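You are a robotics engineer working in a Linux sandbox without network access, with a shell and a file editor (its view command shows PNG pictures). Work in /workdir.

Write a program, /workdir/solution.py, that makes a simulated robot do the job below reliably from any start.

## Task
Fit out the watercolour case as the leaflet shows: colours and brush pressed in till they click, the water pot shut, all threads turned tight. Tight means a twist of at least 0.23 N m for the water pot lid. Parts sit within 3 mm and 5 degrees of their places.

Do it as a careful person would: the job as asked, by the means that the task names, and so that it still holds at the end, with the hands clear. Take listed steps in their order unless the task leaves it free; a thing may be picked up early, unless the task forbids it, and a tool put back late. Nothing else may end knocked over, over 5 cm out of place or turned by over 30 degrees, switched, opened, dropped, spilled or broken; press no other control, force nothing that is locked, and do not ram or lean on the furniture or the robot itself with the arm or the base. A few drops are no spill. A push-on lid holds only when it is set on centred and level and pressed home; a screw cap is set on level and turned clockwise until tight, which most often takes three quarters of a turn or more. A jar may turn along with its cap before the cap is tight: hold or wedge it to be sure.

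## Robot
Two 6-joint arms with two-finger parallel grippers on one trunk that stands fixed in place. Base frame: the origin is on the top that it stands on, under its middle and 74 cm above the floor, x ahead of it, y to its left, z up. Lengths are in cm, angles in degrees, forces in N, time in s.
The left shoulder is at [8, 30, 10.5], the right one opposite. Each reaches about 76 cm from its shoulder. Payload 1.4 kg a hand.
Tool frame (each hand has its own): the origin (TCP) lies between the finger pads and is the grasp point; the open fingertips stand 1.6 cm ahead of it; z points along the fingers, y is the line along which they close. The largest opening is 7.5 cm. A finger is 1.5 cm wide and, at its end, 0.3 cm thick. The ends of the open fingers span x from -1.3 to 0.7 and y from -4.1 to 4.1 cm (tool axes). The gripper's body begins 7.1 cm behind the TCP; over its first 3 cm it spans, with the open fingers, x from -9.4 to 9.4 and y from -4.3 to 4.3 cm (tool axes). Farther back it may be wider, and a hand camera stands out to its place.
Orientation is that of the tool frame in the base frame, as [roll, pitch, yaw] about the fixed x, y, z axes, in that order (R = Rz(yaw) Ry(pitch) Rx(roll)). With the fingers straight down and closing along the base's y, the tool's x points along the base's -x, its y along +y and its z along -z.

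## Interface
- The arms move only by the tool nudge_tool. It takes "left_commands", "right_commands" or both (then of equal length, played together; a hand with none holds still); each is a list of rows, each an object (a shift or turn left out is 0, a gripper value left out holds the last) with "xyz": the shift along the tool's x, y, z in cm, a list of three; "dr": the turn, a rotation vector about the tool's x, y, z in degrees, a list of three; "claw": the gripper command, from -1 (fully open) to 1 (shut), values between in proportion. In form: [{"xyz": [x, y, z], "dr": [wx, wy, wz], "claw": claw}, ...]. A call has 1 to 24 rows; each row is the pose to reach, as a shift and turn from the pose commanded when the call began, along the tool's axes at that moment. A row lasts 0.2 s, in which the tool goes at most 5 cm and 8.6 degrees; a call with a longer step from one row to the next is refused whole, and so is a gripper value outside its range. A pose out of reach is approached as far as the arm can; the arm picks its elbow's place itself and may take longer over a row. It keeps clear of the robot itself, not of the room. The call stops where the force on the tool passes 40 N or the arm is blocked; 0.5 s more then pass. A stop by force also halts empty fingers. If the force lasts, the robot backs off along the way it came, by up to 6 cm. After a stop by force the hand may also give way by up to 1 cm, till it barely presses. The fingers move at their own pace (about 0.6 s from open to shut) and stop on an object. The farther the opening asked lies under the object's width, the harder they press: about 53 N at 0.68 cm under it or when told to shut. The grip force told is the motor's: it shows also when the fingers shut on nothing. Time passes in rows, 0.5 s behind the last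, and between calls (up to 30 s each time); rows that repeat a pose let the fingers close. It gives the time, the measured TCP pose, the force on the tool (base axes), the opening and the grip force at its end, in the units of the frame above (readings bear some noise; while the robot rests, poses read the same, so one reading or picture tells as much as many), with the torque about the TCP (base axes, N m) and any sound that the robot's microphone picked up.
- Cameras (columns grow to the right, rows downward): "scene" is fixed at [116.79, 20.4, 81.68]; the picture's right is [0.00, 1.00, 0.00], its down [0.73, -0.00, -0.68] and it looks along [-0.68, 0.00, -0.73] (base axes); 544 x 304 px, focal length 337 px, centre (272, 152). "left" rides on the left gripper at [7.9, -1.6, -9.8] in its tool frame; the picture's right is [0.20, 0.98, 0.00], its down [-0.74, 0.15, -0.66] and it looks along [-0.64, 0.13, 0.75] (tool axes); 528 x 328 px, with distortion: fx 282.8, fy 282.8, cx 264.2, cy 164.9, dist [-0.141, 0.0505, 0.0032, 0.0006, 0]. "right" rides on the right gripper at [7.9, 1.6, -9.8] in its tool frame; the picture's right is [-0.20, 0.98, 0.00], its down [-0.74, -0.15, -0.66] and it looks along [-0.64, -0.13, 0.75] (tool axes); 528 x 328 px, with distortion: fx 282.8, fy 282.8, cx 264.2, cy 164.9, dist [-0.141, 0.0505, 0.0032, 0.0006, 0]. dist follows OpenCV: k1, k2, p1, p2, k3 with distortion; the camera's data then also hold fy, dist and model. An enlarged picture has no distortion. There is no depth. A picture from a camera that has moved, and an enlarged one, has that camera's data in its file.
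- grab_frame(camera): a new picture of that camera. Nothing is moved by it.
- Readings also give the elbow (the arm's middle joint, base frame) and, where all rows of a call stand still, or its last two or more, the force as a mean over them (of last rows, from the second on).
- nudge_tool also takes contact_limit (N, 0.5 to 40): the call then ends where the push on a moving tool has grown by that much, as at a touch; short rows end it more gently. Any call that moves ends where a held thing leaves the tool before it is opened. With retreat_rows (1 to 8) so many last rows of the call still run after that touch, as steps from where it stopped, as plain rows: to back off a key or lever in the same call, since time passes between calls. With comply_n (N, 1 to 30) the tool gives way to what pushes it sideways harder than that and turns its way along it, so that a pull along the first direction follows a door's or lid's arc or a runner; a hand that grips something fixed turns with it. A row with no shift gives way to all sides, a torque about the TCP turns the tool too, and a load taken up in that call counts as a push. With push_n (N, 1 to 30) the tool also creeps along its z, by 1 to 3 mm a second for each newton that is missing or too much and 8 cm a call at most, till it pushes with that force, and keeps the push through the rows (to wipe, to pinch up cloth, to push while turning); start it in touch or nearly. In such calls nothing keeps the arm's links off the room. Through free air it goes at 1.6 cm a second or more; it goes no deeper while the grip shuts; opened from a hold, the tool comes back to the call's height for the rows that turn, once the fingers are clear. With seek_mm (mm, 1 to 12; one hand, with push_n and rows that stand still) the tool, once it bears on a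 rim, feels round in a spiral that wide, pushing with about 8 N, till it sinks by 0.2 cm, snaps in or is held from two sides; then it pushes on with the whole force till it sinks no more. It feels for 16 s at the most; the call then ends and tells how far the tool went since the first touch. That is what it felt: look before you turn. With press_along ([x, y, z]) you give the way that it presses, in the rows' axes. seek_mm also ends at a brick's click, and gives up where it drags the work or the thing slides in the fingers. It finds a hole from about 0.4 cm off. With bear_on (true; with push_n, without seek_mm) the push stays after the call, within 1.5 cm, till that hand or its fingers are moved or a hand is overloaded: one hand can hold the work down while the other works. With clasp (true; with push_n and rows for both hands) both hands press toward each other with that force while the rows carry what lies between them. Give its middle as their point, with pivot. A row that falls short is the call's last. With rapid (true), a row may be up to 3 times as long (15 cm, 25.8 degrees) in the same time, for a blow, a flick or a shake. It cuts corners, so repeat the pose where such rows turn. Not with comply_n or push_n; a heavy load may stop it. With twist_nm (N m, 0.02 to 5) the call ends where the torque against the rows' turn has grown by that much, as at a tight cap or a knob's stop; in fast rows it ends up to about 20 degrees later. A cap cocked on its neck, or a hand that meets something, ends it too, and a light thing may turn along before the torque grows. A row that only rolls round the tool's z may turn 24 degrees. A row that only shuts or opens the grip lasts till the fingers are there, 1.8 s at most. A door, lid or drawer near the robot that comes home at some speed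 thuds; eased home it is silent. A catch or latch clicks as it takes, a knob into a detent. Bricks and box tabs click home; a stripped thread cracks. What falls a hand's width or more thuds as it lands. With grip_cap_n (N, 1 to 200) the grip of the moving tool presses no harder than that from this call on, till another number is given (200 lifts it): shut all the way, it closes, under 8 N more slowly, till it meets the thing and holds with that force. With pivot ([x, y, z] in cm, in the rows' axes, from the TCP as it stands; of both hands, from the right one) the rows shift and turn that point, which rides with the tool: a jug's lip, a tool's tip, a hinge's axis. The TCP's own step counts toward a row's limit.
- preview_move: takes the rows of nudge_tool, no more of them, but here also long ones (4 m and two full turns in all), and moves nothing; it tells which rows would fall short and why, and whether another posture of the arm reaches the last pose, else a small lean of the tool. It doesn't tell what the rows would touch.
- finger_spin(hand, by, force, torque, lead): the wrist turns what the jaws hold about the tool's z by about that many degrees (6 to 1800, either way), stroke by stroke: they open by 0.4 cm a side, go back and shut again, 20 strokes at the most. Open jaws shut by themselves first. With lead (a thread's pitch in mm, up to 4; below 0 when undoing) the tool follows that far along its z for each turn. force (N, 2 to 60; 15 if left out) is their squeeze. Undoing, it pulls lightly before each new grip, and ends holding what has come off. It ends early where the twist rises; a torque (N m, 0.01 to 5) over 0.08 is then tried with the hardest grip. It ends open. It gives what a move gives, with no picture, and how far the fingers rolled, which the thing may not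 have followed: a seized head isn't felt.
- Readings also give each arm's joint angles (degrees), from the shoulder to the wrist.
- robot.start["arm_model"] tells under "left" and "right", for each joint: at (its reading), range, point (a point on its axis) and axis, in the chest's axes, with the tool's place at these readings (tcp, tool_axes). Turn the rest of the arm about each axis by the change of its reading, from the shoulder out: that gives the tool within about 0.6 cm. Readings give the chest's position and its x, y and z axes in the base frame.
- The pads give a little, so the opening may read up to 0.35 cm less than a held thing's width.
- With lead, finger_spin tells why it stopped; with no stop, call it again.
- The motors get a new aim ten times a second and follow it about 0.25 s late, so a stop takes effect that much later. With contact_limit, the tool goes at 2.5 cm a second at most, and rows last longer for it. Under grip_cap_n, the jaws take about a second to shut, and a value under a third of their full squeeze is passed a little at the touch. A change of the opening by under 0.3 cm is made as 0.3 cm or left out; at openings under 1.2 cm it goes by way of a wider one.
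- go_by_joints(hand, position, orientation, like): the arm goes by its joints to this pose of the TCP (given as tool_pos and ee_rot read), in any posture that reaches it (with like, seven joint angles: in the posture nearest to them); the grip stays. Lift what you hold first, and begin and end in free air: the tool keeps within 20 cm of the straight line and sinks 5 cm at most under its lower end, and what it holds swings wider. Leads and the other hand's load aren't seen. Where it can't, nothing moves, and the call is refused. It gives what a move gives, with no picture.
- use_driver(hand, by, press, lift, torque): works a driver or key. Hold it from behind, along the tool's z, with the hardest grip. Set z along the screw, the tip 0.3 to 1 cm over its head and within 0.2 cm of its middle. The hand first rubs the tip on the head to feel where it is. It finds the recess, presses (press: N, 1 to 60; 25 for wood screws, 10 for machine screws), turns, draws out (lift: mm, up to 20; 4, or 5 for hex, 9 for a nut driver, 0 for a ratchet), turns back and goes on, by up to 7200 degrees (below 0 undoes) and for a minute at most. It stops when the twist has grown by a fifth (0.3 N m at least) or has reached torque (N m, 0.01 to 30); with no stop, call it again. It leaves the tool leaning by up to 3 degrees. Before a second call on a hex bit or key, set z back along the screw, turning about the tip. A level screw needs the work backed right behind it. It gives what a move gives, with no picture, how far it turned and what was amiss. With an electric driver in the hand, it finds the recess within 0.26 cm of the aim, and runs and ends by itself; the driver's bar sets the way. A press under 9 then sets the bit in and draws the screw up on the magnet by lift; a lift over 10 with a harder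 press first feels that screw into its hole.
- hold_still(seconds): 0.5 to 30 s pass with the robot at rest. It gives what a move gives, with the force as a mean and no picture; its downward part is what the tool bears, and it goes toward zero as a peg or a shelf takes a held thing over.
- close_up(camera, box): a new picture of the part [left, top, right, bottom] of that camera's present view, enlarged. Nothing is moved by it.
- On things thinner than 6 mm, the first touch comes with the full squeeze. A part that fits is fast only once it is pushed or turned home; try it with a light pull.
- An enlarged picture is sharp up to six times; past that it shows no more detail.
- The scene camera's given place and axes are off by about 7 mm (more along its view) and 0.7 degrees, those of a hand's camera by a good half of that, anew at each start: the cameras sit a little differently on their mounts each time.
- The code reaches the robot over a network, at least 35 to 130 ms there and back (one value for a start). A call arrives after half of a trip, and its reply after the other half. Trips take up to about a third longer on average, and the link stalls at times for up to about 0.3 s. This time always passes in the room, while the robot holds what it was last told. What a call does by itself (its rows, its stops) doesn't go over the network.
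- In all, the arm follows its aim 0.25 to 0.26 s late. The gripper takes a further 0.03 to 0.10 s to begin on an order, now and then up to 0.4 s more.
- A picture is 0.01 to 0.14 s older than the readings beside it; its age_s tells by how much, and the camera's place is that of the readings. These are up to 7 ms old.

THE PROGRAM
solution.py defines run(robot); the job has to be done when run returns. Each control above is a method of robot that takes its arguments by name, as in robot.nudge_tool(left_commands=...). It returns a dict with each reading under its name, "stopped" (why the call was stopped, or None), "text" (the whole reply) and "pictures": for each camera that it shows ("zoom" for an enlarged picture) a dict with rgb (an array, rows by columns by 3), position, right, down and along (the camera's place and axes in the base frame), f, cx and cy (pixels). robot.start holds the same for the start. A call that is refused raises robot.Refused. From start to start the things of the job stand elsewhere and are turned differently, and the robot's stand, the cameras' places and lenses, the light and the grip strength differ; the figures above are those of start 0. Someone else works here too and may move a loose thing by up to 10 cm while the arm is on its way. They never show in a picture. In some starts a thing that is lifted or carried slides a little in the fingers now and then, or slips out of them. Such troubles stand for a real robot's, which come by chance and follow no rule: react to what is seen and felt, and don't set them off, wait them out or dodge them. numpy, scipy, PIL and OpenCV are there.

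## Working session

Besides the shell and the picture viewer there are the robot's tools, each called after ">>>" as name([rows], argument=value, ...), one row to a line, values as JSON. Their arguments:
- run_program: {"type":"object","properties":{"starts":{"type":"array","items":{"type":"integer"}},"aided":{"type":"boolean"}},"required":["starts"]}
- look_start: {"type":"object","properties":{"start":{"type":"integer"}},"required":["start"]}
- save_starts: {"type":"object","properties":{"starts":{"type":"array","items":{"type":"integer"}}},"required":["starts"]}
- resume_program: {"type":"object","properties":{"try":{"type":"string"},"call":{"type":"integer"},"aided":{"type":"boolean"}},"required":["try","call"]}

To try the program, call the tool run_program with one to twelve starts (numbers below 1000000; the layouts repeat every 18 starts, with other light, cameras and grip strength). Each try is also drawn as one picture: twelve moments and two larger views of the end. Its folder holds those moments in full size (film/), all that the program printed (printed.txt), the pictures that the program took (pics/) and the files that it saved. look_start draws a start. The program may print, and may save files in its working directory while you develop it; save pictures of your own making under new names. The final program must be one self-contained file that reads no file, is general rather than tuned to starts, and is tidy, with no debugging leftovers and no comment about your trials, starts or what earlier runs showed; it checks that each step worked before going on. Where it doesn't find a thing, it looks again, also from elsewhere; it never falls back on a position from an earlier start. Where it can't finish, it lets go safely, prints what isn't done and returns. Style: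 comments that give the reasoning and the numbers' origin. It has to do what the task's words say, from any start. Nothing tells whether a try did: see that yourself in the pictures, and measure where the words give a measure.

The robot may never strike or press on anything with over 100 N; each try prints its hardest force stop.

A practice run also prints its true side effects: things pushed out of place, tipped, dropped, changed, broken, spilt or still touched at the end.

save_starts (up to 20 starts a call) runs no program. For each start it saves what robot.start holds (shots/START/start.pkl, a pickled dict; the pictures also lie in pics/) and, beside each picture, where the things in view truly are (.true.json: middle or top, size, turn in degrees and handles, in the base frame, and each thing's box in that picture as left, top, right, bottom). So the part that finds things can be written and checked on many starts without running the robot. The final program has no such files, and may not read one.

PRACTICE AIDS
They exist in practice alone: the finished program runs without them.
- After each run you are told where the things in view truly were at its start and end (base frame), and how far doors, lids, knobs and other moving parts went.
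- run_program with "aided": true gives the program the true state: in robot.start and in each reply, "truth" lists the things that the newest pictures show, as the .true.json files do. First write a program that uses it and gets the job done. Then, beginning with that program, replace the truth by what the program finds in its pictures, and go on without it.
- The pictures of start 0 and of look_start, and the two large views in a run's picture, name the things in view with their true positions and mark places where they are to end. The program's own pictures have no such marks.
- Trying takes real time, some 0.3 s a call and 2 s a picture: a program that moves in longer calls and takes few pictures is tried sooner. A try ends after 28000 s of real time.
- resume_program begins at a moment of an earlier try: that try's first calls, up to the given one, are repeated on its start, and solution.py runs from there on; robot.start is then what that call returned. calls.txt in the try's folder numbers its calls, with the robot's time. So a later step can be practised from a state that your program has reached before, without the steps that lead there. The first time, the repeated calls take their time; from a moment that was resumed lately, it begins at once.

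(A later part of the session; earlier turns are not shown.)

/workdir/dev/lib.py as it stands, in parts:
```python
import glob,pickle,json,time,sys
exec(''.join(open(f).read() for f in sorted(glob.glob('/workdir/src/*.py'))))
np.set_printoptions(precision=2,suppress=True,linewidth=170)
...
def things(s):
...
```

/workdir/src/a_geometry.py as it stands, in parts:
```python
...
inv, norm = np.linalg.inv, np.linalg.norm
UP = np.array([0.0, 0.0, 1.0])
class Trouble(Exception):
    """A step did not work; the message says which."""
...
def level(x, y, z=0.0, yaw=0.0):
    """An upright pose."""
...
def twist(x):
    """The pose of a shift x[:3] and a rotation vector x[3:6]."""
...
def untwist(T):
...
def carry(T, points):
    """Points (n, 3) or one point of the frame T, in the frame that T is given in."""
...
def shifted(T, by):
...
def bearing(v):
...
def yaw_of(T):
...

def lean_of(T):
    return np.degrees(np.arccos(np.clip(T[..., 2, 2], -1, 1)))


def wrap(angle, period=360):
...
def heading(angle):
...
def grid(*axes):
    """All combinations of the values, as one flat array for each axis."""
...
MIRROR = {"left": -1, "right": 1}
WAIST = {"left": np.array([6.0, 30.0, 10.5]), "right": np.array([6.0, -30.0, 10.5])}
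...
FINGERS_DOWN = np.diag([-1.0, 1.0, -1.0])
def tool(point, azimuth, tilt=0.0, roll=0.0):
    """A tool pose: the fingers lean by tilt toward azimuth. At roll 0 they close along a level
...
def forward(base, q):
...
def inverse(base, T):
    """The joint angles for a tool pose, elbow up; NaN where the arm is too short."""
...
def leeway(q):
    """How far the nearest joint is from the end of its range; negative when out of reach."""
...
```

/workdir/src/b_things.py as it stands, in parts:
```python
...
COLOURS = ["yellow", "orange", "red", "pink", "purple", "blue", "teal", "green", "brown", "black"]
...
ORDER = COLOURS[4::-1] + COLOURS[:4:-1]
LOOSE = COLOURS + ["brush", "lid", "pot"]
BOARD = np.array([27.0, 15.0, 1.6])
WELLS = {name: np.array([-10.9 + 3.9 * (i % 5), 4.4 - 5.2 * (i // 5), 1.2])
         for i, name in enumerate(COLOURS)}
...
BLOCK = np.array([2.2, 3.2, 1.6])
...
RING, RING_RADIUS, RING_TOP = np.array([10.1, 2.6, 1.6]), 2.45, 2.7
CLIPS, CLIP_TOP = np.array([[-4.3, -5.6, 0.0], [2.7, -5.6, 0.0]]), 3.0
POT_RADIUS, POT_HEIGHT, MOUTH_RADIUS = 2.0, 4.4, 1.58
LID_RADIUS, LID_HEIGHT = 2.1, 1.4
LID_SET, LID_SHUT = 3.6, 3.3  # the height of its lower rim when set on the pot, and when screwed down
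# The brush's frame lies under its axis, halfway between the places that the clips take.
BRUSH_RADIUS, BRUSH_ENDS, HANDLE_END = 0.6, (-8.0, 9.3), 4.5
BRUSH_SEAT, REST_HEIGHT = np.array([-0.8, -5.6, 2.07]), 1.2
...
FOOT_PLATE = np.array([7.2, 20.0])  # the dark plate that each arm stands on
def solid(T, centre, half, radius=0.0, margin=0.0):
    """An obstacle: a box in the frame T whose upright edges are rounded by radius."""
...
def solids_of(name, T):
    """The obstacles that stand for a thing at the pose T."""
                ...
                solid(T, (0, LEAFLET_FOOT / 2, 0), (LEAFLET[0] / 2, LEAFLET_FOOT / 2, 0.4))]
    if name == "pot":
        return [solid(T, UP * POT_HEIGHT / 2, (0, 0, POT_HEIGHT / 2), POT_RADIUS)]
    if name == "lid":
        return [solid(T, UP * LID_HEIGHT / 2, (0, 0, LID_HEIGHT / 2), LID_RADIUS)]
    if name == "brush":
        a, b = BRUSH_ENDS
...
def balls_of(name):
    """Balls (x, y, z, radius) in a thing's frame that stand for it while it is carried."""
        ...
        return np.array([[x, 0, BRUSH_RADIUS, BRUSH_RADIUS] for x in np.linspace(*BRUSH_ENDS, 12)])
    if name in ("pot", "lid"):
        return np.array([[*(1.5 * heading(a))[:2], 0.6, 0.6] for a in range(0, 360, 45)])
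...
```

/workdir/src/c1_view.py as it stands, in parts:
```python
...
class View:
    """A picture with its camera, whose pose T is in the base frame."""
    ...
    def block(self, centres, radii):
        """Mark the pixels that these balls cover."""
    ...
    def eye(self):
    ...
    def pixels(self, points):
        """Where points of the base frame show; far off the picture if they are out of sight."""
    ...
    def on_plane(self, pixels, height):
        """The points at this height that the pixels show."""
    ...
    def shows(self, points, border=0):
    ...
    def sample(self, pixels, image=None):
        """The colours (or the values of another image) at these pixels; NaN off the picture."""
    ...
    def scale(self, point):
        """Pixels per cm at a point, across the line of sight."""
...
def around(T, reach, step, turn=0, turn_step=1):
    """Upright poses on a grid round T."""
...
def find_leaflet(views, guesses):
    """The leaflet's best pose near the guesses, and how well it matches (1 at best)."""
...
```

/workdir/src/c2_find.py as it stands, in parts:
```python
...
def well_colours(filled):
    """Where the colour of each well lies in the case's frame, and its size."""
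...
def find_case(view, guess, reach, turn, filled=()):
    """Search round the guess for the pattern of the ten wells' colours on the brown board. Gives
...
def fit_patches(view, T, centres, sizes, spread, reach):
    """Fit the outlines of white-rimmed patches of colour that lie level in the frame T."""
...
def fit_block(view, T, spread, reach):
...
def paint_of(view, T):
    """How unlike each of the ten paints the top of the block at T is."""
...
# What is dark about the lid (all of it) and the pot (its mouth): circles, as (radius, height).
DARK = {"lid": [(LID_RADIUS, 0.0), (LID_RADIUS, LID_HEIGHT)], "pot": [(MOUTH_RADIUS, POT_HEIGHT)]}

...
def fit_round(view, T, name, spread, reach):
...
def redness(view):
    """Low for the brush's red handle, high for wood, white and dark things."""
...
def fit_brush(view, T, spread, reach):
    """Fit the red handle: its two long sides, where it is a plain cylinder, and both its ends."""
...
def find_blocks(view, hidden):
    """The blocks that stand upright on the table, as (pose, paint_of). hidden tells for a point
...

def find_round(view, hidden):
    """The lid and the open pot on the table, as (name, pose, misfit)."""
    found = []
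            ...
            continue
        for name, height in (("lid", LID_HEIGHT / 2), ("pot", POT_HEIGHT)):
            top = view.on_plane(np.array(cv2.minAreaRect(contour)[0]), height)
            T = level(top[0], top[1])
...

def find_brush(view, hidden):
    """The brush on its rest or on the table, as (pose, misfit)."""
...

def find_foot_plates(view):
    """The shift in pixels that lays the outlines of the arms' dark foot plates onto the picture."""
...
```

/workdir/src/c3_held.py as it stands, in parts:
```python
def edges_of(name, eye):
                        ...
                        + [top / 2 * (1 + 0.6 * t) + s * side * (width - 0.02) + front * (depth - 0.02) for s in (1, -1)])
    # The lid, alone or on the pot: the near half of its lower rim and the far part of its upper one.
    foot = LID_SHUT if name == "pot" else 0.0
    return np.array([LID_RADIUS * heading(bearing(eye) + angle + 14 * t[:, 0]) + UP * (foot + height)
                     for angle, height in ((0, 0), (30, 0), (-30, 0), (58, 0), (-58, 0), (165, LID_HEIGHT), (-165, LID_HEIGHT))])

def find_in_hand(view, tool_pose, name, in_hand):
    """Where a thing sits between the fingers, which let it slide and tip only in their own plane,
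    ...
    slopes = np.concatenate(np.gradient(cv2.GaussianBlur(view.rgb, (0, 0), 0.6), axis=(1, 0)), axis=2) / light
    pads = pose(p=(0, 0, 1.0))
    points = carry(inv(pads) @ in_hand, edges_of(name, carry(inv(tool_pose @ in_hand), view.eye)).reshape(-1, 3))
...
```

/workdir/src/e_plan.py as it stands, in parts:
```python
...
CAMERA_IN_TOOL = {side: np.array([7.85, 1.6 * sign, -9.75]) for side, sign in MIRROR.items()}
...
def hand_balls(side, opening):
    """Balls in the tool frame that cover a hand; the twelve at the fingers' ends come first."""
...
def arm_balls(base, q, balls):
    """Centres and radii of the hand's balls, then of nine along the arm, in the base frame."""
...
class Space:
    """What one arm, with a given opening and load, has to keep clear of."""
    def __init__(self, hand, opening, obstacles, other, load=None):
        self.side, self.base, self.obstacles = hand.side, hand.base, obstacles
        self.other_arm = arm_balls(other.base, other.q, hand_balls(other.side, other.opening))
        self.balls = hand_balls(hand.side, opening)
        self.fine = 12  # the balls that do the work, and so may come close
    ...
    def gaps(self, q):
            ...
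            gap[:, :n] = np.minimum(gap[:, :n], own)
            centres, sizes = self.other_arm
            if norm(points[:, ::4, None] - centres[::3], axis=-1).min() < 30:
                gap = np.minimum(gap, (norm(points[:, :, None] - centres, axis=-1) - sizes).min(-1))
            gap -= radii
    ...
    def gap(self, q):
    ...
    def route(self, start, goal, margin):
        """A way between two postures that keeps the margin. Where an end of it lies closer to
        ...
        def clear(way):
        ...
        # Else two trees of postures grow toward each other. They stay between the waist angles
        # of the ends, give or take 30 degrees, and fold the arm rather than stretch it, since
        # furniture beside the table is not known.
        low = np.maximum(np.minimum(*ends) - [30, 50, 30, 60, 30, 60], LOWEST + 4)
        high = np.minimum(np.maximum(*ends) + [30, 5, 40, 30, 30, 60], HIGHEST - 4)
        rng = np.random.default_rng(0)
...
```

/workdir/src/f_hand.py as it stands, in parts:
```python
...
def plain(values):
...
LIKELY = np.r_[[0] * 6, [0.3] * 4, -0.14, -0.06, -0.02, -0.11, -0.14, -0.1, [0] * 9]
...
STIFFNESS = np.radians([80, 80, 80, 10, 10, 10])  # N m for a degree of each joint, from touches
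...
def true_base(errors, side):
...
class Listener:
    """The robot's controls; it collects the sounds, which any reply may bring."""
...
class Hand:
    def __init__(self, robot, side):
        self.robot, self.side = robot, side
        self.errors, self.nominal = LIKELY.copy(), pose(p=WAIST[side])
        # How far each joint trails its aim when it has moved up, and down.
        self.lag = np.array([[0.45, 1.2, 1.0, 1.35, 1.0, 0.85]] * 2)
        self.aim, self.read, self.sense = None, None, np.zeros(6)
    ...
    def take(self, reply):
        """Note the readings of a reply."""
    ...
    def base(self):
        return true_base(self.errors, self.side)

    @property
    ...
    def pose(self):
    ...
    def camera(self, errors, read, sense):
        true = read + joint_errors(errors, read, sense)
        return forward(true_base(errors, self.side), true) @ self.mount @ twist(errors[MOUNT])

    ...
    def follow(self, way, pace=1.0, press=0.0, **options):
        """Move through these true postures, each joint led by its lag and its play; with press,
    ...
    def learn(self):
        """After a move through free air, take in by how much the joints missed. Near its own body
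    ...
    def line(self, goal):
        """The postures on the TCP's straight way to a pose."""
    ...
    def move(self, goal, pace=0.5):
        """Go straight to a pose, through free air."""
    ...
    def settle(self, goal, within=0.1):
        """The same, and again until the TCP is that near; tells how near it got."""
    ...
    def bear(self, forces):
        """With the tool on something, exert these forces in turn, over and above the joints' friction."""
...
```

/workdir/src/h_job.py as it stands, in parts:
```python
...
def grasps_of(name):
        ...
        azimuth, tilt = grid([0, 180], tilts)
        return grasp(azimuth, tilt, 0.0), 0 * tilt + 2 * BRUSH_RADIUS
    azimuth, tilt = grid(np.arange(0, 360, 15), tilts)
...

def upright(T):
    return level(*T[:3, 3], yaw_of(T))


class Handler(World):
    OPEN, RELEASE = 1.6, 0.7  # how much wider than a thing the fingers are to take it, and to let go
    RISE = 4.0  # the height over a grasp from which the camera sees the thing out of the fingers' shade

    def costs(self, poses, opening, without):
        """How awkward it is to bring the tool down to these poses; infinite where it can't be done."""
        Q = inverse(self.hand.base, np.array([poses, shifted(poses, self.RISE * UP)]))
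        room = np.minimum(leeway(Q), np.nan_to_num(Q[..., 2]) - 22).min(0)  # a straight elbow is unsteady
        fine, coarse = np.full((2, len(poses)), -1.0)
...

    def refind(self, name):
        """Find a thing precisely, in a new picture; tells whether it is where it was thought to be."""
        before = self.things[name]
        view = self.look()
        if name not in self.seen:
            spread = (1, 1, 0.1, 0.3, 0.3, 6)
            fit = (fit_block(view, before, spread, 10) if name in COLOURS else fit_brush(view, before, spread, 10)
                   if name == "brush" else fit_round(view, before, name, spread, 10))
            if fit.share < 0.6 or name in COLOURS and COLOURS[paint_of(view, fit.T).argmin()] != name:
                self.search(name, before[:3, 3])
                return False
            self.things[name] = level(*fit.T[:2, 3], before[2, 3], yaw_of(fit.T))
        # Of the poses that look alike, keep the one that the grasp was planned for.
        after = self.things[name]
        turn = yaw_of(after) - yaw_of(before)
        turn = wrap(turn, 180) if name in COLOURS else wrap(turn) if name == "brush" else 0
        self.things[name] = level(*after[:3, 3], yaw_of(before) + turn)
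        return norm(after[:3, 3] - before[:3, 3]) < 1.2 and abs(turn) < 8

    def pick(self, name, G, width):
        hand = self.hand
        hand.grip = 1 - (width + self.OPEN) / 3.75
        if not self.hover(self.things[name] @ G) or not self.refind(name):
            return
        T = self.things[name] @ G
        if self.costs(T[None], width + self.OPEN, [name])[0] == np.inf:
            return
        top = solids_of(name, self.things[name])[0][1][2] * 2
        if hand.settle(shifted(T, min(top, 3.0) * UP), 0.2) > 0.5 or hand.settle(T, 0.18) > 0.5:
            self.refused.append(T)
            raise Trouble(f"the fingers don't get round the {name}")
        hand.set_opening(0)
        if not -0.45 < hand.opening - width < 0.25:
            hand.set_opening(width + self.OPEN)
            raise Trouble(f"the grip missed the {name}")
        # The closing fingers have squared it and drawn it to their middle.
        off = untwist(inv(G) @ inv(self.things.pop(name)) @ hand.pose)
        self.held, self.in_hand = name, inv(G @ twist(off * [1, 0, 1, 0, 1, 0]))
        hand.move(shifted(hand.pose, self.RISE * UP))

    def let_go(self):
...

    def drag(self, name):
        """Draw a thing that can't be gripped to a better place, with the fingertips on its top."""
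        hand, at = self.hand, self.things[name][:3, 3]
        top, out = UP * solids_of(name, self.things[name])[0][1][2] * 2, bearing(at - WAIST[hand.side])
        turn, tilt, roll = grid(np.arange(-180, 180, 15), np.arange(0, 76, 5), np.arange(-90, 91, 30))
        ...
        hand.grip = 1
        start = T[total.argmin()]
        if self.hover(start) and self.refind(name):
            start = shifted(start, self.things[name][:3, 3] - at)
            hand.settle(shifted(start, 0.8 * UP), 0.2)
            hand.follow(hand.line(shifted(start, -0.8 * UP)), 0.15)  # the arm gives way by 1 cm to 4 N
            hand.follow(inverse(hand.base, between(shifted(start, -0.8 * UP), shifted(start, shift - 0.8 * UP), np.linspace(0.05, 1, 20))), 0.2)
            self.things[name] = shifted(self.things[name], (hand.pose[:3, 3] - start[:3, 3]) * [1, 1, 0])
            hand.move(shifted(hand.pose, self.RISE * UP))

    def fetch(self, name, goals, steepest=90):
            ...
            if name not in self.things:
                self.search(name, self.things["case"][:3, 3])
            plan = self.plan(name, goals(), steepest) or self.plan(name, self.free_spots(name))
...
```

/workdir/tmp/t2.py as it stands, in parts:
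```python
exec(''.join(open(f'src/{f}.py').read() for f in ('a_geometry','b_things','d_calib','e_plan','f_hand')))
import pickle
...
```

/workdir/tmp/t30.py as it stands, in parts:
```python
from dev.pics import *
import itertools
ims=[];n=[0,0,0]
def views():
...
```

View /workdir/tmp/a.png

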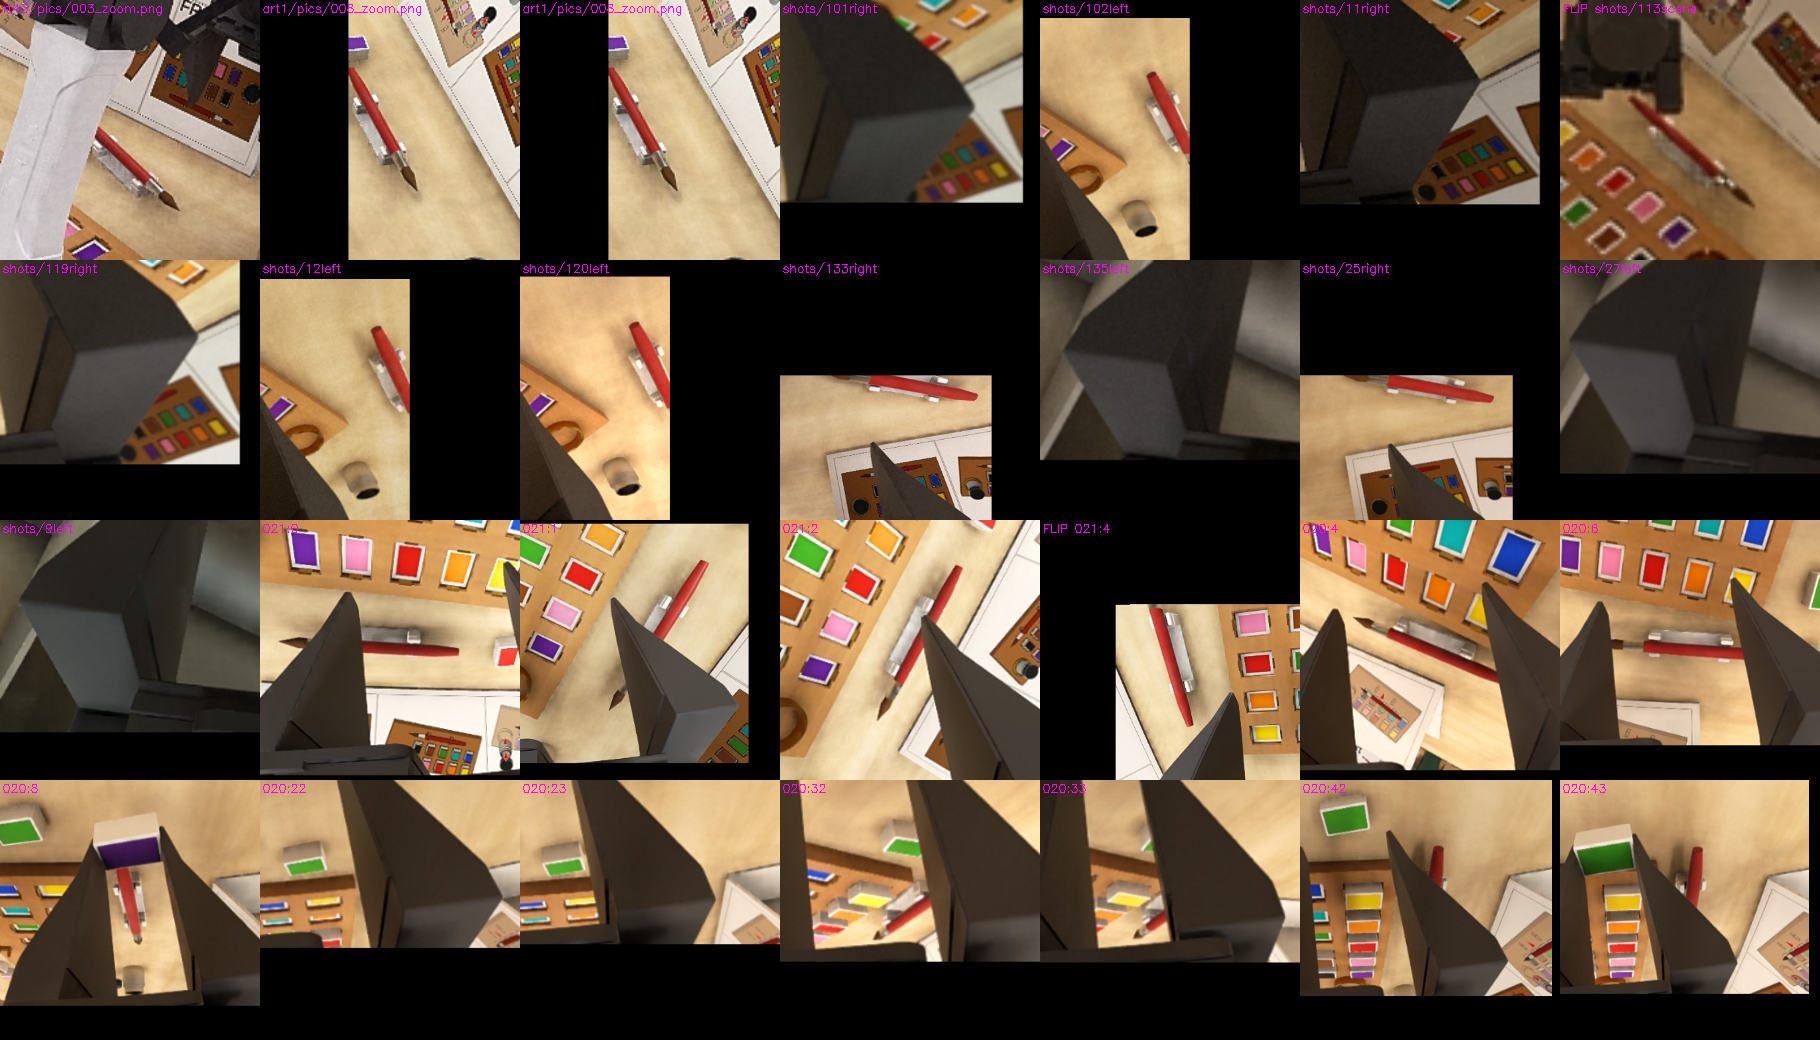

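```bash
cd /workdir && cat > dev/ed.py <<'E'
def sub(f,a,b,c=1):
    f='/workdir/src/'+f+'.py' if '/' not in f else f
    s=open(f).read(); assert a in s,(f,a); assert c!=1 or s.count(a)==1,(f,a,s.count(a)); open(f,'w').write(s.replace(a,b))
def cut(f,a,b,new):
    """replace from a up to (not including) b; b None = end"""
    f='/workdir/src/'+f+'.py' if '/' not in f else f
    s=open(f).read(); i=s.index(a); j=len(s) if b is None else s.index(b,i+1); open(f,'w').write(s[:i]+new+s[j:])
E
./py - <<'E'
from dev.ed import *
sub('a_geometry','import itertools\n','import contextlib\nimport itertools\n')
sub('b_things','LOOSE = COLOURS + ["brush", "lid", "pot"]','ROUND = ["lid", "pot", "shut pot"]\nLOOSE = COLOURS + ["brush"] + ROUND')
sub('b_things','LID_SET, LID_SHUT = 3.6, 3.3  # the height of its lower rim when set on the pot, and when screwed down',
 '''LID_SET, LID_SHUT = 4.1, 3.65  # the height of its lower rim when set on the pot, and when screwed down
PITCH = 0.32  # how far it sinks in a turn
HEIGHTS = {"lid": LID_HEIGHT, "pot": POT_HEIGHT, "shut pot": LID_SHUT + LID_HEIGHT, "brush": 1.2,
           **dict.fromkeys(COLOURS, BLOCK[2])}''')
cut('b_things','    if name == "pot":\n        return [solid','    if name == "brush":','''    if name in ROUND:
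        return [solid(T, UP * HEIGHTS[name] / 2, UP * HEIGHTS[name] / 2, POT_RADIUS if name == "pot" else LID_RADIUS)]
''')
sub('b_things','    if name in ("pot", "lid"):','    if name in ROUND:')
sub('c2_find','''DARK = {"lid": [(LID_RADIUS, 0.0), (LID_RADIUS, LID_HEIGHT)], "pot": [(MOUTH_RADIUS, POT_HEIGHT)]}''',
'''DARK = {"lid": [(LID_RADIUS, 0.0), (LID_RADIUS, LID_HEIGHT)], "pot": [(MOUTH_RADIUS, POT_HEIGHT)],
        "shut pot": [(LID_RADIUS, LID_SHUT), (LID_RADIUS, LID_SHUT + LID_HEIGHT)]}''')
sub('c2_find','''def find_round(view, hidden):
    """The lid and the open pot on the table, as (name, pose, misfit)."""''','''def find_round(view, hidden, names):
    """Which of these round things stand on the table, as (name, pose, misfit)."""''')
sub('c2_find','''        for name, height in (("lid", LID_HEIGHT / 2), ("pot", POT_HEIGHT)):
''','''        for name in names:
            height = np.mean([z for _, z in DARK[name]])
''')
cut('c2_find','def find_brush(','def find_foot_plates','''def shows_hair(view, T):
    """Whether the brush's hair is where this pose puts it: brown, and darker than both its sides."""
    x, y = grid([6.8, 7.2, 7.6], [0, -1.3, 1.3])
    hair, left, right = view.sample(view.pixels(carry(T, np.c_[x, y, 0 * x + BRUSH_RADIUS]))).reshape(3, 3, 3).mean(0)
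    return hair[0] > 1.3 * hair[2] and hair[1] < 0.75 * left[1] and hair[1] < 0.75 * right[1]


def find_brush(view, hidden):
    """The brush on its rest or on the table, as (pose, misfit)."""
    found, length = [], HANDLE_END - BRUSH_ENDS[0]
    for height, turn in itertools.product((REST_HEIGHT, 0.0), (0, 180)):
        for _, flat in spots(view, redness(view)[..., 0], (90, 110, 130), height + BRUSH_RADIUS, (8, 32)):
            centre, sides, angle = cv2.minAreaRect(flat)
            if abs(max(sides) / length - 1) > 0.15 or min(sides) > 2.8 or hidden(np.r_[centre, height + BRUSH_RADIUS]):
                continue
            T = level(*centre, height, angle + 90 * (sides[0] < sides[1]) + turn) @ level(-(HANDLE_END + BRUSH_ENDS[0]) / 2, 0)
            fit = fit_brush(view, T, (1, 1, 0.3, 0, 0.5, 5), 4)
            if fit.share > 0.6 and shows_hair(view, fit.T):
                # From afar both heights fit alike; the rest is then the likelier.
                misfit = 1 - fit.share + abs(fit.T[2, 3] - height) + 0.15 * (height == 0)
                found.append((level(*fit.T[:2, 3], height, yaw_of(fit.T)), misfit))
    return found


''')
sub('c3_held','''    foot = LID_SHUT if name == "pot" else 0.0
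    return np.array([LID_RADIUS * heading(bearing(eye) + angle + 14 * t[:, 0]) + UP * (foot + height)
                     for angle, height in ((0, 0), (30, 0), (-30, 0), (58, 0), (-58, 0), (165, LID_HEIGHT), (-165, LID_HEIGHT))])''',
'''    def arcs(radius, height, angles):
        return [radius * heading(bearing(eye) + angle + 14 * t[:, 0]) + UP * height for angle in angles]

    if name == "pot":
        return np.array(arcs(MOUTH_RADIUS, POT_HEIGHT, (0, 30, -30, 60, -60, 165, -165)) + arcs(POT_RADIUS, 0.1, (0, 30, -30)))
    rims = arcs(LID_RADIUS, HEIGHTS[name] - LID_HEIGHT, (0, 30, -30, 58, -58)) + arcs(LID_RADIUS, HEIGHTS[name], (165, -165))
    return np.array(rims + arcs(POT_RADIUS, 0.1, (0, 30, -30) if name == "shut pot" else ()))''')
sub('c3_held','''    # The lid, alone or on the pot: the near half of its lower rim and the far part of its upper one.
''','''
    # Round things: the near half of each lower rim, and the far part of the upper one.
''')
sub('c3_held','''    pads = pose(p=(0, 0, 1.0))''','''    pads = pose(p=(0, 0, 0.95))''')
# planning
sub('e_plan','''        self.other_arm = arm_balls(other.base, other.q, hand_balls(other.side, other.opening))
''','''        self.other_arm = other and arm_balls(other.base, other.q, hand_balls(other.side, other.opening))
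''')
sub('e_plan','''            centres, sizes = self.other_arm
            if norm(points[:, ::4, None] - centres[::3], axis=-1).min() < 30:
''','''            if self.other_arm and norm(points[:, ::4, None] - self.other_arm[0][::3], axis=-1).min() < 30:
                centres, sizes = self.other_arm
''')
sub('e_plan','''give or take 30 degrees''','''give or take 12 degrees''')
sub('e_plan','[30, 50, 30, 60, 30, 60]','[12, 50, 30, 60, 30, 60]')
sub('e_plan','[30, 5, 40, 30, 30, 60]','[12, 5, 40, 30, 30, 60]')
# hand
sub('f_hand','''        self.errors, self.nominal = LIKELY.copy(), pose(p=WAIST[side])
''','''        self.errors, self.nominal = LIKELY.copy(), pose(p=WAIST[side])
        self.frame = np.eye(4)  # from this arm's map to the one in use
''')
sub('f_hand','        return true_base(self.errors, self.side)\n','        return self.frame @ true_base(self.errors, self.side)\n')
sub('f_hand','return forward(true_base(errors, self.side), true) @','return forward(self.frame @ true_base(errors, self.side), true) @')
E
cat > src/g_world.py <<'E'


# ======================================================================================
# Knowing where things are
# ======================================================================================

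TUCKED = np.array([0, -20, 108, 80, 0, 0])  # a posture with the hand 18 cm out from the waist and as high


class World:
    """The robot's hands, and the poses of the things by their names."""

    def __init__(self, robot):
        self.robot = Listener(robot)
        self.hands = {side: Hand(self.robot, side) for side in MIRROR}
        self.hand, self.other = self.hands.values()
        self.things, self.lost_at = {}, {}
        self.round = ["lid", "pot"]  # till they make up the shut pot
        self.seated = set()  # what is in its place in the case
        self.held, self.in_hand = None, None  # the name of what the hand holds, and its pose in the tool frame
        self.view, self.seen = None, {}  # the hand's last picture, and the parts in it
        self.scene_error, self.table = np.eye(4), None

    # ---------------------------------------------------------------- moving about

    @contextlib.contextmanager
    def other_hand(self):
        """Work with the other hand for a while."""
        self.hand, self.other, held, self.held = self.other, self.hand, self.held, None
        try:
            yield self.hand
        finally:
            self.hand, self.other, self.held = self.other, self.hand, held

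    def space(self, opening=None, without=(), loaded=True):
        obstacles = [s for name, T in self.things.items() if name not in without for s in solids_of(name, T)]
        load = None
        if self.held and loaded:
            load = balls_of(self.held)
            load[:, :3] = carry(self.in_hand, load[:, :3])
        return Space(self.hand, self.hand.opening if opening is None else opening, obstacles,
                     None if "other arm" in without else self.other, load)

    def travel(self, q, margin=2.0):
        """Go to a posture by a clear way."""
        if leeway(q) < 0:
            raise Trouble("a place is out of the arm's reach")
        if self.hand.follow(self.space().route(self.hand.q, q, margin)):
            raise Trouble("the arm was stopped: " + self.hand.reply["stopped"])
        self.hand.learn()

    def tuck(self):
        """Fold the arm up, and turn it off the case if it is near."""
        hand = self.hand
        Q = TUCKED + np.outer(np.arange(-110, 111, 10), np.eye(6)[0])
        beside = self.things["case"][:3, 3] + [0, -10 * np.sign(WAIST[hand.side][1]), 0]
        away = norm((forward(hand.base, Q)[:, :3, 3] - beside)[:, :2], axis=1)
        cost = 0.1 * np.abs(Q[:, 0] - hand.q[0]) + 10 * np.maximum(4 - self.space().gap(Q), 0) - np.minimum(away, 32)
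        self.travel(Q[cost.argmin()], 3.0)

    def lookouts(self, point, distances, margin):
        """Clear postures that have the point in the camera's view, and how slantwise (degrees)."""
        hand = self.hand
        a, t, d = grid(np.arange(-100, 101, 25), [-20, 0, 15, 30, 45], distances)
        turn, tilt, roll, distance = np.c_[[a, t, 0 * a, d], grid([-15, 0, 15], [30, 45, 60], [-90, -60, 60, 90], distances)]
        T = tool(np.zeros(3), bearing(point - WAIST[hand.side]) + turn, tilt, roll)
        # This line of sight passes over the fingertips and lies in the picture's upper half.
        sight = np.array([-0.39, -0.1 * MIRROR[hand.side], 0.92])
        T[:, :3, 3] = point - (T[:, :3, :3] @ (CAMERA_IN_TOOL[hand.side] + distance[:, None] * sight)[..., None])[..., 0]
        Q, slant = inverse(hand.base, T), np.degrees(np.arccos(-(T[:, :3, :3] @ sight)[:, 2]))
        good = (leeway(Q) > 4) & (self.space().gap(Q) > margin)
        return Q[good], slant[good]

    def face(self, point, distances=(20, 26, 32), avoid=()):
        """Go to a handy posture, unlike those to avoid, that has a point in view; tells whether there is one."""
        for margin, reach in ((2.5, distances), (1.0, (*distances, 38, 46))):
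            Q, slant = self.lookouts(point, reach, margin)
            if len(Q):
                eyes = carry(forward(self.hand.base, Q), CAMERA_IN_TOOL[self.hand.side])
                cost = np.abs(slant - 20) + 0.1 * norm(Q - self.hand.q, axis=1) + norm(eyes - point, axis=1)
                for q in avoid:
                    cost += np.maximum(60 - norm(Q - q, axis=1), 0)
                self.travel(Q[cost.argmin()])
                return True
        return False

    # ---------------------------------------------------------------- looking

    def hidden_from(self, view):
        """A test whether a point is out of the view's sight, or in a place where no loose part
        can be: the leaflet and the case's wells carry pictures of the parts."""
        screen, board = (solids_of(name, self.things[name])[0] for name in ("leaflet", "case"))

        def hidden(point):
            sight = np.linspace(point, view.eye, int(min(norm(view.eye - point), 200)) + 2)
            return (distance(sight, screen).min() < -1 or distance(point * [1, 1, 0], board) < 0.3
                    or norm(point - WAIST[self.hand.side]) > 90)
        return hidden

    def sightings(self, views):
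        """The loose parts that the views show, each at the pose that fits best."""
        found = []
        for view in views:
            hidden = self.hidden_from(view)
            found += [(COLOURS[paint.argmin()], T, paint.min()) for T, paint in find_blocks(view, hidden)]
            found += find_round(view, hidden, self.round) + [("brush", *f) for f in find_brush(view, hidden)]
        return {name: T for name, T, _ in sorted(found, key=lambda f: -f[2]) if name not in self.seated and name != self.held}

    def note(self, seen):
        for name, T in seen.items():
            # What was taken to lie on that very spot is not there.
            for other in [n for n in LOOSE if n in self.things and norm(self.things[n][:3, 3] - T[:3, 3]) < 1.5]:
                del self.things[other]
            self.things[name] = T
            if name == "brush" and T[2, 3] > REST_HEIGHT / 2:
                self.things["rest"] = T @ level(0, 0, -T[2, 3])

    def look(self):
        """Take a picture with the hand, and note the parts in it."""
        self.view = self.hand.look()
        self.seen = self.sightings([self.view])
        self.note(self.seen)

    def search(self, name):
        """Look for a part: where it was last, with the fixed camera, then all round with the hand."""
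        if name in self.things:
            self.lost_at[name] = self.things.pop(name)[:3, 3] * [1, 1, 0]
        near = self.lost_at.get(name, self.things["case"][:3, 3])
        if name in self.lost_at and self.face(near + UP, (28, 32)):
            self.look()
        if name not in self.things:
            self.note({n: T for n, T in self.sightings(self.scene_tiles(self.scene_view())).items() if n not in self.things})
        # The parts lie within 50 cm of the case, in front of the leaflet.
        spots = around(self.things["case"], 48, 8)[:, :3, 3] + UP
        away = norm(spots - WAIST[self.hand.side], axis=1)
        spots = spots[(away > 12) & (away < 78) & (spots[:, 0] > 3) & (norm(spots - self.things["case"][:3, 3], axis=1) < 50)
                      & (carry(inv(self.things["leaflet"]), spots)[:, 1] < 6)
                      & [cv2.pointPolygonTest(self.table, plain(p[:2]), True) > -14 for p in spots]]
        while name not in self.things and len(spots):
            k = norm(spots - near, axis=1).argmin()
            spot, spots = spots[k], np.delete(spots, k, 0)
            if self.face(spot, (28, 34)):
                self.look()
                open_view = self.view.pixels(spots)[:, 1] < 0.55 * self.view.size[1]  # the fingers hide the lower part
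                spots = spots[~(self.view.shows(spots, 45) & open_view & (norm(spots - self.view.eye, axis=1) < 42))]
        if name not in self.things:
            raise Trouble(f"the {name} is nowhere to be seen")

    def move_case(self, T):
        for name in self.things.keys() & self.seated:
            self.things[name] = T @ inv(self.things["case"]) @ self.things[name]
        self.things["case"] = T

    def see_case(self, view):
        """Note the case's pose from a close view; tells whether that worked."""
        wells, sizes = well_colours(self.seated)
        case, score = find_case(view, self.things["case"], 1.2, 2.5, self.seated)
        anywhere, best = find_case(view, self.things["case"], 12, 30, self.seated)
        moved = best > max(score + 1, 3)
        case = anywhere if moved else self.things["case"]
        shown = view.shows(carry(case, wells), 8)
        if shown.sum() < 2:
            return False
        fit = fit_patches(view, case, wells[shown], sizes[shown], (0.5, 0.5, 0.12, 0.3, 0.3, 2), 9 if moved else 7)
        if fit.agree.sum() < 30:
            return False
        self.move_case(fit.T)
        return True

    def look_at_case(self):
        """Find the case from above, and with the fixed camera if it is no longer there."""
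        tried = []
        for _ in range(3):
            self.move_case(upright(self.things["case"]))
            if self.face(carry(self.things["case"], WELLS["pink"]), (24, 30), tried) and self.see_case(self.hand.look()):
                return
            tried.append(self.hand.q)
            case, score = find_case(self.scene_view(), self.things["case"], 20, 45, self.seated)
            if score > 2.4:
                self.move_case(case)
        raise Trouble("the case is not found")

    def scene_view(self, box=None):
        """The fixed camera's picture, or an enlarged part of it, with the arms marked."""
        view = View(self.robot.close_up(camera="scene", box=[int(v) for v in box])["pictures"]["zoom"] if box is not None
                    else self.robot.grab_frame(camera="scene")["pictures"]["scene"])
        view.T = self.scene_error @ view.T
        for hand in self.hands.values():
            view.block(*arm_balls(hand.base, hand.q, hand_balls(hand.side, hand.opening)))
        return view

    def scene_tiles(self, scene):
        """Enlarged pictures, at 8 pixels per cm, of what the arm can reach; they overlap."""
        size = scene.size * min(scene.scale(self.things["case"][:3, 3]) / 8, 0.6)
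        counts = np.ceil((scene.size - 0.2 * size) / (0.8 * size)).astype(int)
        tiles = []
        for corner in itertools.product(*(np.linspace(0, s, n) for s, n in zip(scene.size - size, counts))):
            spots = scene.on_plane(corner + size * np.array(grid([0.2, 0.5, 0.8], [0.2, 0.5, 0.8])).T, 0)
            if ((norm(spots - WAIST[self.hand.side], axis=1) < 75) & (spots[:, 0] > 8)).any():
                tiles.append(self.scene_view([*corner, *(corner + size)]))
        return tiles

    # ---------------------------------------------------------------- the start

    def calibrate(self):
        """Look at the case from postures that differ as much as they can, and fit the arm's errors
        such that all pictures agree on a case that lies on the table. Gives the pictures, and the
        case's first and last pose in this arm's map."""
        hand, last = self.hand, self.things["case"]
        for distances, steepest in (((20, 24, 28), 48), ((22, 28, 36, 44), 62)):
            Q, slant = self.lookouts(carry(last, np.mean(list(WELLS.values()), axis=0)), distances, 3.5)
            Q, weight = Q[slant < steepest], np.array([2, 2, 2, 1, 1, 0.5])
            if len(Q) >= 20:
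                break
        if len(Q) < 7:
            raise Trouble("no room to look at the case")
        chosen = [Q[norm(Q - np.median(Q, axis=0), axis=1).argmin()]]
        while len(chosen) < min(len(Q), 12):
            chosen.append(Q[norm((Q[:, None] - np.array(chosen)) * weight, axis=2).min(1).argmax()])
        sights, views, spare, chosen, split = [], [], chosen[7:], chosen[:7], 0
        while len(sights) < 7 + 2 * (split > 0) and chosen + spare and (sights or len(chosen) > 4):
            pool = chosen or spare
            self.travel(pool.pop(norm(np.array(pool) - hand.q, axis=1).argmin() if sights else 0), 3.0)
            view = hand.look()
            case, score = find_case(view, last, 14, 30, self.seated)
            fit = fit_patches(view, case, *well_colours(self.seated), (1.5, 1.5, 1.5, 5, 5, 5), 9)
            if score > 3.5 and fit.share > 0.5:
                sights.append((hand.read, hand.sense, inv(view.T) @ fit.T))
                views.append(view)
                # Someone may move the case meanwhile: try that between any two of the pictures.
                _, split, hand.errors, first, last = min(
                    (hand.fit(sights, split) for split in range(len(sights))), key=lambda f: f[0])
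        if len(sights) < 5:
            raise Trouble("the hand's camera does not find the case")
        for view, (read, sense, _) in zip(views, sights):
            view.T = hand.camera(hand.errors, read, sense)
        return views, first, last

    def survey(self):
        """Find the things with the fixed camera, then with the arm that is nearer to the case."""
        self.scene_error = np.eye(4)
        scene = self.scene_view()
        # The camera's mount is off; the foot plates show by what angle.
        right, down = np.degrees(find_foot_plates(scene) / scene.f)
        self.scene_error = scene.T @ twist([0, 0, 0, down, -right, 0]) @ inv(scene.T)
        scene.T = self.scene_error @ scene.T
        case = find_case(scene, level(35, 0), 50, 180)[0]
        self.hand, self.other = sorted(self.hands.values(), key=lambda h: norm(case[:3, 3] - WAIST[h.side]))
        # The leaflet stands about 24 cm behind the case; only if it isn't there, search the whole table.
        leaflet, match = find_leaflet([scene], around(case @ level(5, 24), 16, 2, 30, 6))
        if match < 0.4:
            leaflet = find_leaflet([scene], around(level(35, 0), 54, 3, 180, 12))[0]
        self.things = {"case": case, "leaflet": leaflet}
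        self.note(self.sightings(self.scene_tiles(scene)))
        with self.other_hand():
            self.tuck()
        views, first, self.things["case"] = self.calibrate()
        # The hand's map is turned a little about its waist, and shifted: bring the fixed camera's to it.
        waist, found = pose(p=WAIST[self.hand.side]), first[:3, 3]
        if norm(found - case[:3, 3]) < 2.5:
            turn = waist @ level(0, 0, 0, bearing(found - waist[:3, 3]) - bearing(case[:3, 3] - waist[:3, 3])) @ inv(waist)
            turn = shifted(turn, found - carry(turn, case[:3, 3]))
            self.things.update({name: turn @ T for name, T in self.things.items() if name != "case"})
            self.scene_error, scene.T = turn @ self.scene_error, turn @ scene.T
        # The arms have moved, so the fixed camera now sees other parts of the leaflet.
        self.things["leaflet"] = find_leaflet([scene, self.scene_view()], around(self.things["leaflet"], 10, 2, 18, 6))[0]
        for view in views:
            self.note(self.sightings([view]))
        self.outline_table()
        for name in COLOURS + ["brush"] + self.round:
            if name not in self.things:
                with contextlib.suppress(Trouble):
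                    self.search(name)
        self.outline_table()

    def outline_table(self):
        """The table's edges are not known, but between the things that stand on it there is table."""
        corners = np.array(grid([-0.5, 0.5], [-0.5, 0.5], [0])).T
        self.table = cv2.convexHull(np.concatenate(
            [[T[:3, 3] for T in self.things.values()], carry(self.things["case"], corners * BOARD)]
            + [at + corners * [*FOOT_PLATE, 0] for at in WAIST.values()])[:, :2].astype(np.float32))
E
./py - <<'E'
from dev.ed import *
sub('h_job','''def upright(T):
    return level(*T[:3, 3], yaw_of(T))


''','')
sub('a_geometry','def lean_of(T):','''def upright(T):
    """The pose on the table under T."""
    return level(*T[:2, 3], 0, yaw_of(T))


def lean_of(T):''')
sub('h_job','        return grasp(azimuth, tilt, 0.0), 0 * tilt + 2 * BRUSH_RADIUS','        return grasp(azimuth, tilt, 0.12), 0 * tilt + 2 * BRUSH_RADIUS')
sub('h_job','''    if name == "lid":
        return grasp(azimuth, tilt, 0.45), 0 * tilt + 2 * LID_RADIUS
    return grasp(azimuth, tilt, 1.9), 0 * tilt + 2 * POT_RADIUS  # the ring takes its lowest 1.1 cm''',
'''    if name == "pot":
        return grasp(azimuth, tilt, 2.0), 0 * tilt + 2 * POT_RADIUS
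    return grasp(azimuth, tilt, HEIGHTS[name] - LID_HEIGHT + 0.3), 0 * tilt + 2 * LID_RADIUS''')
sub('h_job','''    RISE = 4.0  # the height over a grasp from which the camera sees the thing out of the fingers' shade
''','''    RISE = 4.0  # the height over a grasp from which the camera sees the thing out of the fingers' shade

    def __init__(self, robot):
        super().__init__(robot)
        self.width, self.refused = 0.0, []  # what the fingers read on the thing; tool poses that didn't work
''')
cut('h_job','    def refind(self, name):','    def drag(self, name):','''    def refind(self, name):
        """Find a thing precisely, in a new picture; tells whether it is where it was thought to be."""
        before = self.things[name]
        self.look()
        if name not in self.seen:
            view, spread = self.view, (1, 1, 0.1, 0.3, 0.3, 6)
            fit = (fit_block(view, before, spread, 10) if name in COLOURS else fit_brush(view, before, spread, 10)
                   if name == "brush" else fit_round(view, before, name, spread, 10))
            self.things[name] = before
            if fit.share < 0.6 or name in COLOURS and COLOURS[paint_of(view, fit.T).argmin()] != name:
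                self.search(name)
                return False
            self.things[name] = level(*fit.T[:2, 3], before[2, 3], yaw_of(fit.T))
        # Of the poses that look alike, keep the one that the grasp was planned for.
        after = self.things[name]
        turn = yaw_of(after) - yaw_of(before)
        turn = wrap(turn, 180) if name in COLOURS else wrap(turn) if name == "brush" else 0
        self.things[name] = level(*after[:3, 3], yaw_of(before) + turn)
        return norm(after[:3, 3] - before[:3, 3]) < 1.2 and abs(turn) < 8

    def approach(self, name, G):
        """Find a thing precisely and hover over the tool pose G of its frame; tells whether all is as planned."""
        top = carry(self.things[name], UP * HEIGHTS[name])
        sight = carry(self.things[name] @ G, CAMERA_IN_TOOL[self.hand.side]) + self.RISE * UP - top
        if sight[2] > 0.5 * norm(sight):
            return self.hover(self.things[name] @ G) and self.refind(name)
        # From a hand that leans far the camera only grazes the table, so look from higher up first.
        return self.face(top) and self.refind(name) and self.hover(self.things[name] @ G)

    def pick(self, name, G, width):
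        hand = self.hand
        hand.grip = 1 - (width + self.OPEN) / 3.75
        if not self.approach(name, G):
            return
        T = self.things[name] @ G
        if self.costs(T[None], width + self.OPEN, [name])[0] == np.inf:
            return
        if hand.settle(shifted(T, min(HEIGHTS[name], 3.0) * UP), 0.2) > 0.6 or hand.settle(T, 0.18) > 0.6:
            self.refused.append(T)
            raise Trouble(f"the fingers don't get round the {name}")
        hand.set_opening(0)
        if not -0.45 < hand.opening - width < 0.25:
            hand.set_opening(width + self.OPEN)
            raise Trouble(f"the grip missed the {name}")
        # The closing fingers have squared it and drawn it to their middle.
        off = untwist(inv(G) @ inv(self.things.pop(name)) @ hand.pose)
        self.held, self.in_hand, self.width = name, inv(G @ twist(off * [1, 0, 1, 0, 1, 0])), hand.opening
        self.rise()

    def rise(self, by=RISE):
        self.hand.move(shifted(self.hand.pose, by * UP))

    def let_go(self):
        name, hand = self.held, self.hand
        self.things[name], self.held = hand.pose @ self.in_hand, None
        hand.set_opening(hand.opening + 0.15 + self.RELEASE)
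        self.rise()

    def still_held(self):
        """Whether the fingers still read the thing's width; if not, note where it was lost."""
        if self.held and self.hand.opening < self.width - 0.6:
            self.lost_at[self.held], self.held = self.hand.pose[:3, 3] * [1, 1, 0], None
        return self.held is not None

    def see_load(self, view):
        """Things slide in the fingers at times."""
        name = self.held
        if not self.still_held():
            raise Trouble(f"the {name} has slipped out")
        if name != "brush":
            in_hand, strength = find_in_hand(view, self.hand.pose, name, self.in_hand)
            if strength > 0.35:
                self.in_hand = in_hand

    def set_down(self, spots):
        """Set the thing in the hand on the table, at one of these poses."""
        name, hand = self.held, self.hand
        for _ in range(4):
            k = self.best_goal(spots)
            if k is not None and self.hover(spots[k] @ inv(self.in_hand)):
                self.look()
                self.see_load(self.view)
                if self.best_goal(spots[k:k + 1]) is not None:
                    hand.settle(shifted(spots[k] @ inv(self.in_hand), 0.8 * UP), 0.3)
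                    hand.follow(hand.line(shifted(spots[k] @ inv(self.in_hand), -0.15 * UP)), 0.15)
                    self.let_go()
                    self.things[name] = upright(self.things[name])
                    return
        raise Trouble(f"no place to set the {name} down")

''')
sub('h_job',"top, out = UP * solids_of(name, self.things[name])[0][1][2] * 2, bearing","top, out = UP * HEIGHTS[name], bearing")
sub('h_job','''        start = T[total.argmin()]
        if self.hover(start) and self.refind(name):
            start = shifted(start, self.things[name][:3, 3] - at)
''','''        if self.approach(name, inv(self.things[name]) @ T[total.argmin()]):
            start = shifted(T[total.argmin()], self.things[name][:3, 3] - at)
''')
sub('h_job','''(hand.pose[:3, 3] - start[:3, 3]) * [1, 1, 0])
            hand.move(shifted(hand.pose, self.RISE * UP))''','''(hand.pose[:3, 3] - start[:3, 3]) * [1, 1, 0])
            self.rise()''')
sub('h_job','self.search(name, self.things["case"][:3, 3])','self.search(name)')
E
cat > src/i_job.py <<'E'


# ======================================================================================
# The job
# ======================================================================================

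CLOCKWISE = np.arange(0, -360, -10)  # azimuths of the tool as it turns the lid
LID_GRASP = grasp(0.0, 0.0, 0.3)


def longest_turn(possible):
    """The longest unbroken run of these azimuths."""
    lengths = np.cumprod([np.roll(possible, -k) for k in range(len(possible))], axis=0).sum(0)
    return CLOCKWISE[lengths.argmax()] + CLOCKWISE[:lengths.max()]


class Job(Handler):
    def __init__(self, robot):
        super().__init__(robot)
        self.other_ready, self.twist = False, 0.0

    # ---------------------------------------------------------------- into the case

    def clicked(self):
        return any("snap" in sound or "click" in sound for sound in self.robot.heard)

    def press(self, forces):
        """Press down ever harder, till the click."""
        for force in forces:
            if self.clicked() or self.hand.bear([-force * UP] * 2):
                break
        self.hand.relax()

    def lay_in(self, name, seats, depth):
        """Fetch a part and lower it into one of its seats (poses in the case's frame), which begin
        that much higher. It ends with the part there, still held."""
        hand, (G, widths) = self.hand, grasps_of(name)
        # A hand that leans little sees and presses best.
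        possible = self.costs((self.things["case"] @ seats[:2, None] @ G).reshape(-1, 4, 4), widths.min() + self.RELEASE, [name]) < np.inf
        if not possible.any():
            raise Trouble(f"the place of the {name} is out of reach")
        steepest = max(np.resize(tilt_of(G), len(possible))[possible].min() + 11, 31)
        seat = seats[self.fetch(name, lambda: self.things["case"] @ seats, steepest)]

        def target(rise):
            return shifted(self.things["case"] @ seat @ inv(self.in_hand), rise * UP)

        for _ in range(4):
            aimed = target(0)
            if not self.hover(aimed):
                raise Trouble(f"the hand can't bring the {name} to its place")
            self.look()
            self.see_load(self.view)
            if not self.see_case(self.view):
                self.look_at_case()
                aimed = target(0)
                self.hover(aimed)
            if norm(target(0)[:3, 3] - aimed[:3, 3]) < 1:
                break
        if self.costs(target(0)[None], hand.opening + self.RELEASE, [name])[0] == np.inf:
            raise Trouble(f"the hand has no room at the place of the {name}")
        hand.settle(target(depth + 1.6), 0.2)
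        for _ in range(3):
            hand.settle(target(depth + 0.4), 0.07)
            view = hand.look()
            self.see_load(view)
            self.see_case(view)
            if norm((target(0) - hand.pose)[:2, 3]) < 0.1:
                break
        self.robot.heard.clear()
        hand.follow(hand.line(target(0)), 0.2)
        # A light push to each side in turn lets it slide off the lead-in; a firmer one, off the rim.
        for push, count in ((1.5, 4), (3.0, 8)):
            if not self.clicked():
                sides = push * heading(yaw_of(self.things["case"]) + np.repeat([0, 180, 90, 270, 45, 225, 135, 315][:count], 2))
                hand.bear(np.r_[sides, [[0, 0, 0]]] - 3 * UP)
            if self.clicked() or hand.pose[2, 3] - target(0)[2, 3] < 0.55 * depth:
                return seat
        raise Trouble(f"the {name} doesn't go into its place")

    def press_on_top(self, name, point):
        """Press a part that lies in its place with the shut fingertips."""
        hand = self.hand
        T = touches(point, *grid(np.arange(0, 360, 15), np.arange(0, 41, 5), [0]))
        cost = self.costs(T, 0, [name])
        hand.grip = 1
        if cost.min() == np.inf or not self.hover(T[cost.argmin()]):
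            raise Trouble(f"the fingertips don't reach the {name}")
        hand.settle(shifted(T[cost.argmin()], 0.6 * UP), 0.15)
        hand.follow(hand.line(shifted(T[cost.argmin()], -0.2 * UP)), 0.15)
        self.press((5, 14, 19, 24, 30))
        self.rise()

    def click_in(self, name):
        """Press a colour into its well, or the brush into its clips."""
        if name == "brush":
            seat = self.lay_in(name, level(*BRUSH_SEAT)[None], CLIP_TOP - BRUSH_SEAT[2])
        else:
            seat = self.lay_in(name, level(*WELLS[name], np.array([0, 180])), BOARD[2] - WELLS[name][2])
        self.press((8, 13, 18, 23))
        self.let_go()
        self.things[name] = self.things["case"] @ seat
        if not self.clicked():
            self.press_on_top(name, carry(self.things[name], UP * HEIGHTS[name]))
        if not self.clicked():
            raise Trouble(f"the {name} doesn't click")
        self.seated.add(name)

    def seat_pot(self):
        name = "shut pot"
        seat = self.lay_in(name, level(*RING, np.arange(0, 360, 30)), RING_TOP - RING[2])
        self.hand.bear([-5 * UP] * 2)
        self.hand.relax()
        self.let_go()
        self.things[name] = self.things["case"] @ seat
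        self.seated.add(name)

    # ---------------------------------------------------------------- the lid

    def ready_other_hand(self):
        """Calibrate the other arm too. Both arms see the case, which ties their maps together."""
        self.tuck()
        with self.other_hand() as hand:
            hand.frame = np.eye(4)
            try:
                case = self.calibrate()[2]
            finally:
                self.tuck()
        self.look_at_case()
        frame = upright(self.things["case"]) @ inv(case)
        span = norm(carry(frame, WAIST[hand.side]) - WAIST[self.hand.side])
        if abs(span - norm(WAIST["left"] - WAIST["right"])) > 1.5 or abs(yaw_of(frame)) > 14:
            raise Trouble("the arms disagree on where the case is")
        hand.frame, self.other_ready = frame, True

    def turns_at(self, foot, without, height=LID_SHUT):
        """The azimuths through which the upright hand can turn a lid over this point."""
        poses = level(*(foot + height * UP), CLOCKWISE) @ LID_GRASP
        return self.costs(poses, 2 * LID_RADIUS + self.OPEN, without) < np.inf

    def regrip_lid(self, azimuths, height):
        """Open the fingers, turn back to the first of these azimuths, and shut them on the lid again."""
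        hand = self.hand
        poses = level(*(hand.pose @ self.in_hand)[:2, 3], height, azimuths) @ LID_GRASP
        hand.set_opening(2 * LID_RADIUS + self.OPEN)
        hand.follow(inverse(hand.base, poses[::-1]))
        hand.settle(poses[0], 0.12)
        hand.set_opening(0)
        if abs(hand.opening - self.width) > 0.3:
            raise Trouble("the grip missed the lid")

    def screw_lid(self):
        """Set the lid on the pot and run it down its thread. It ends with the shut pot in the hand."""
        hand = self.hand
        if "pot" not in self.things:
            self.search("pot")

        def turns(foot):
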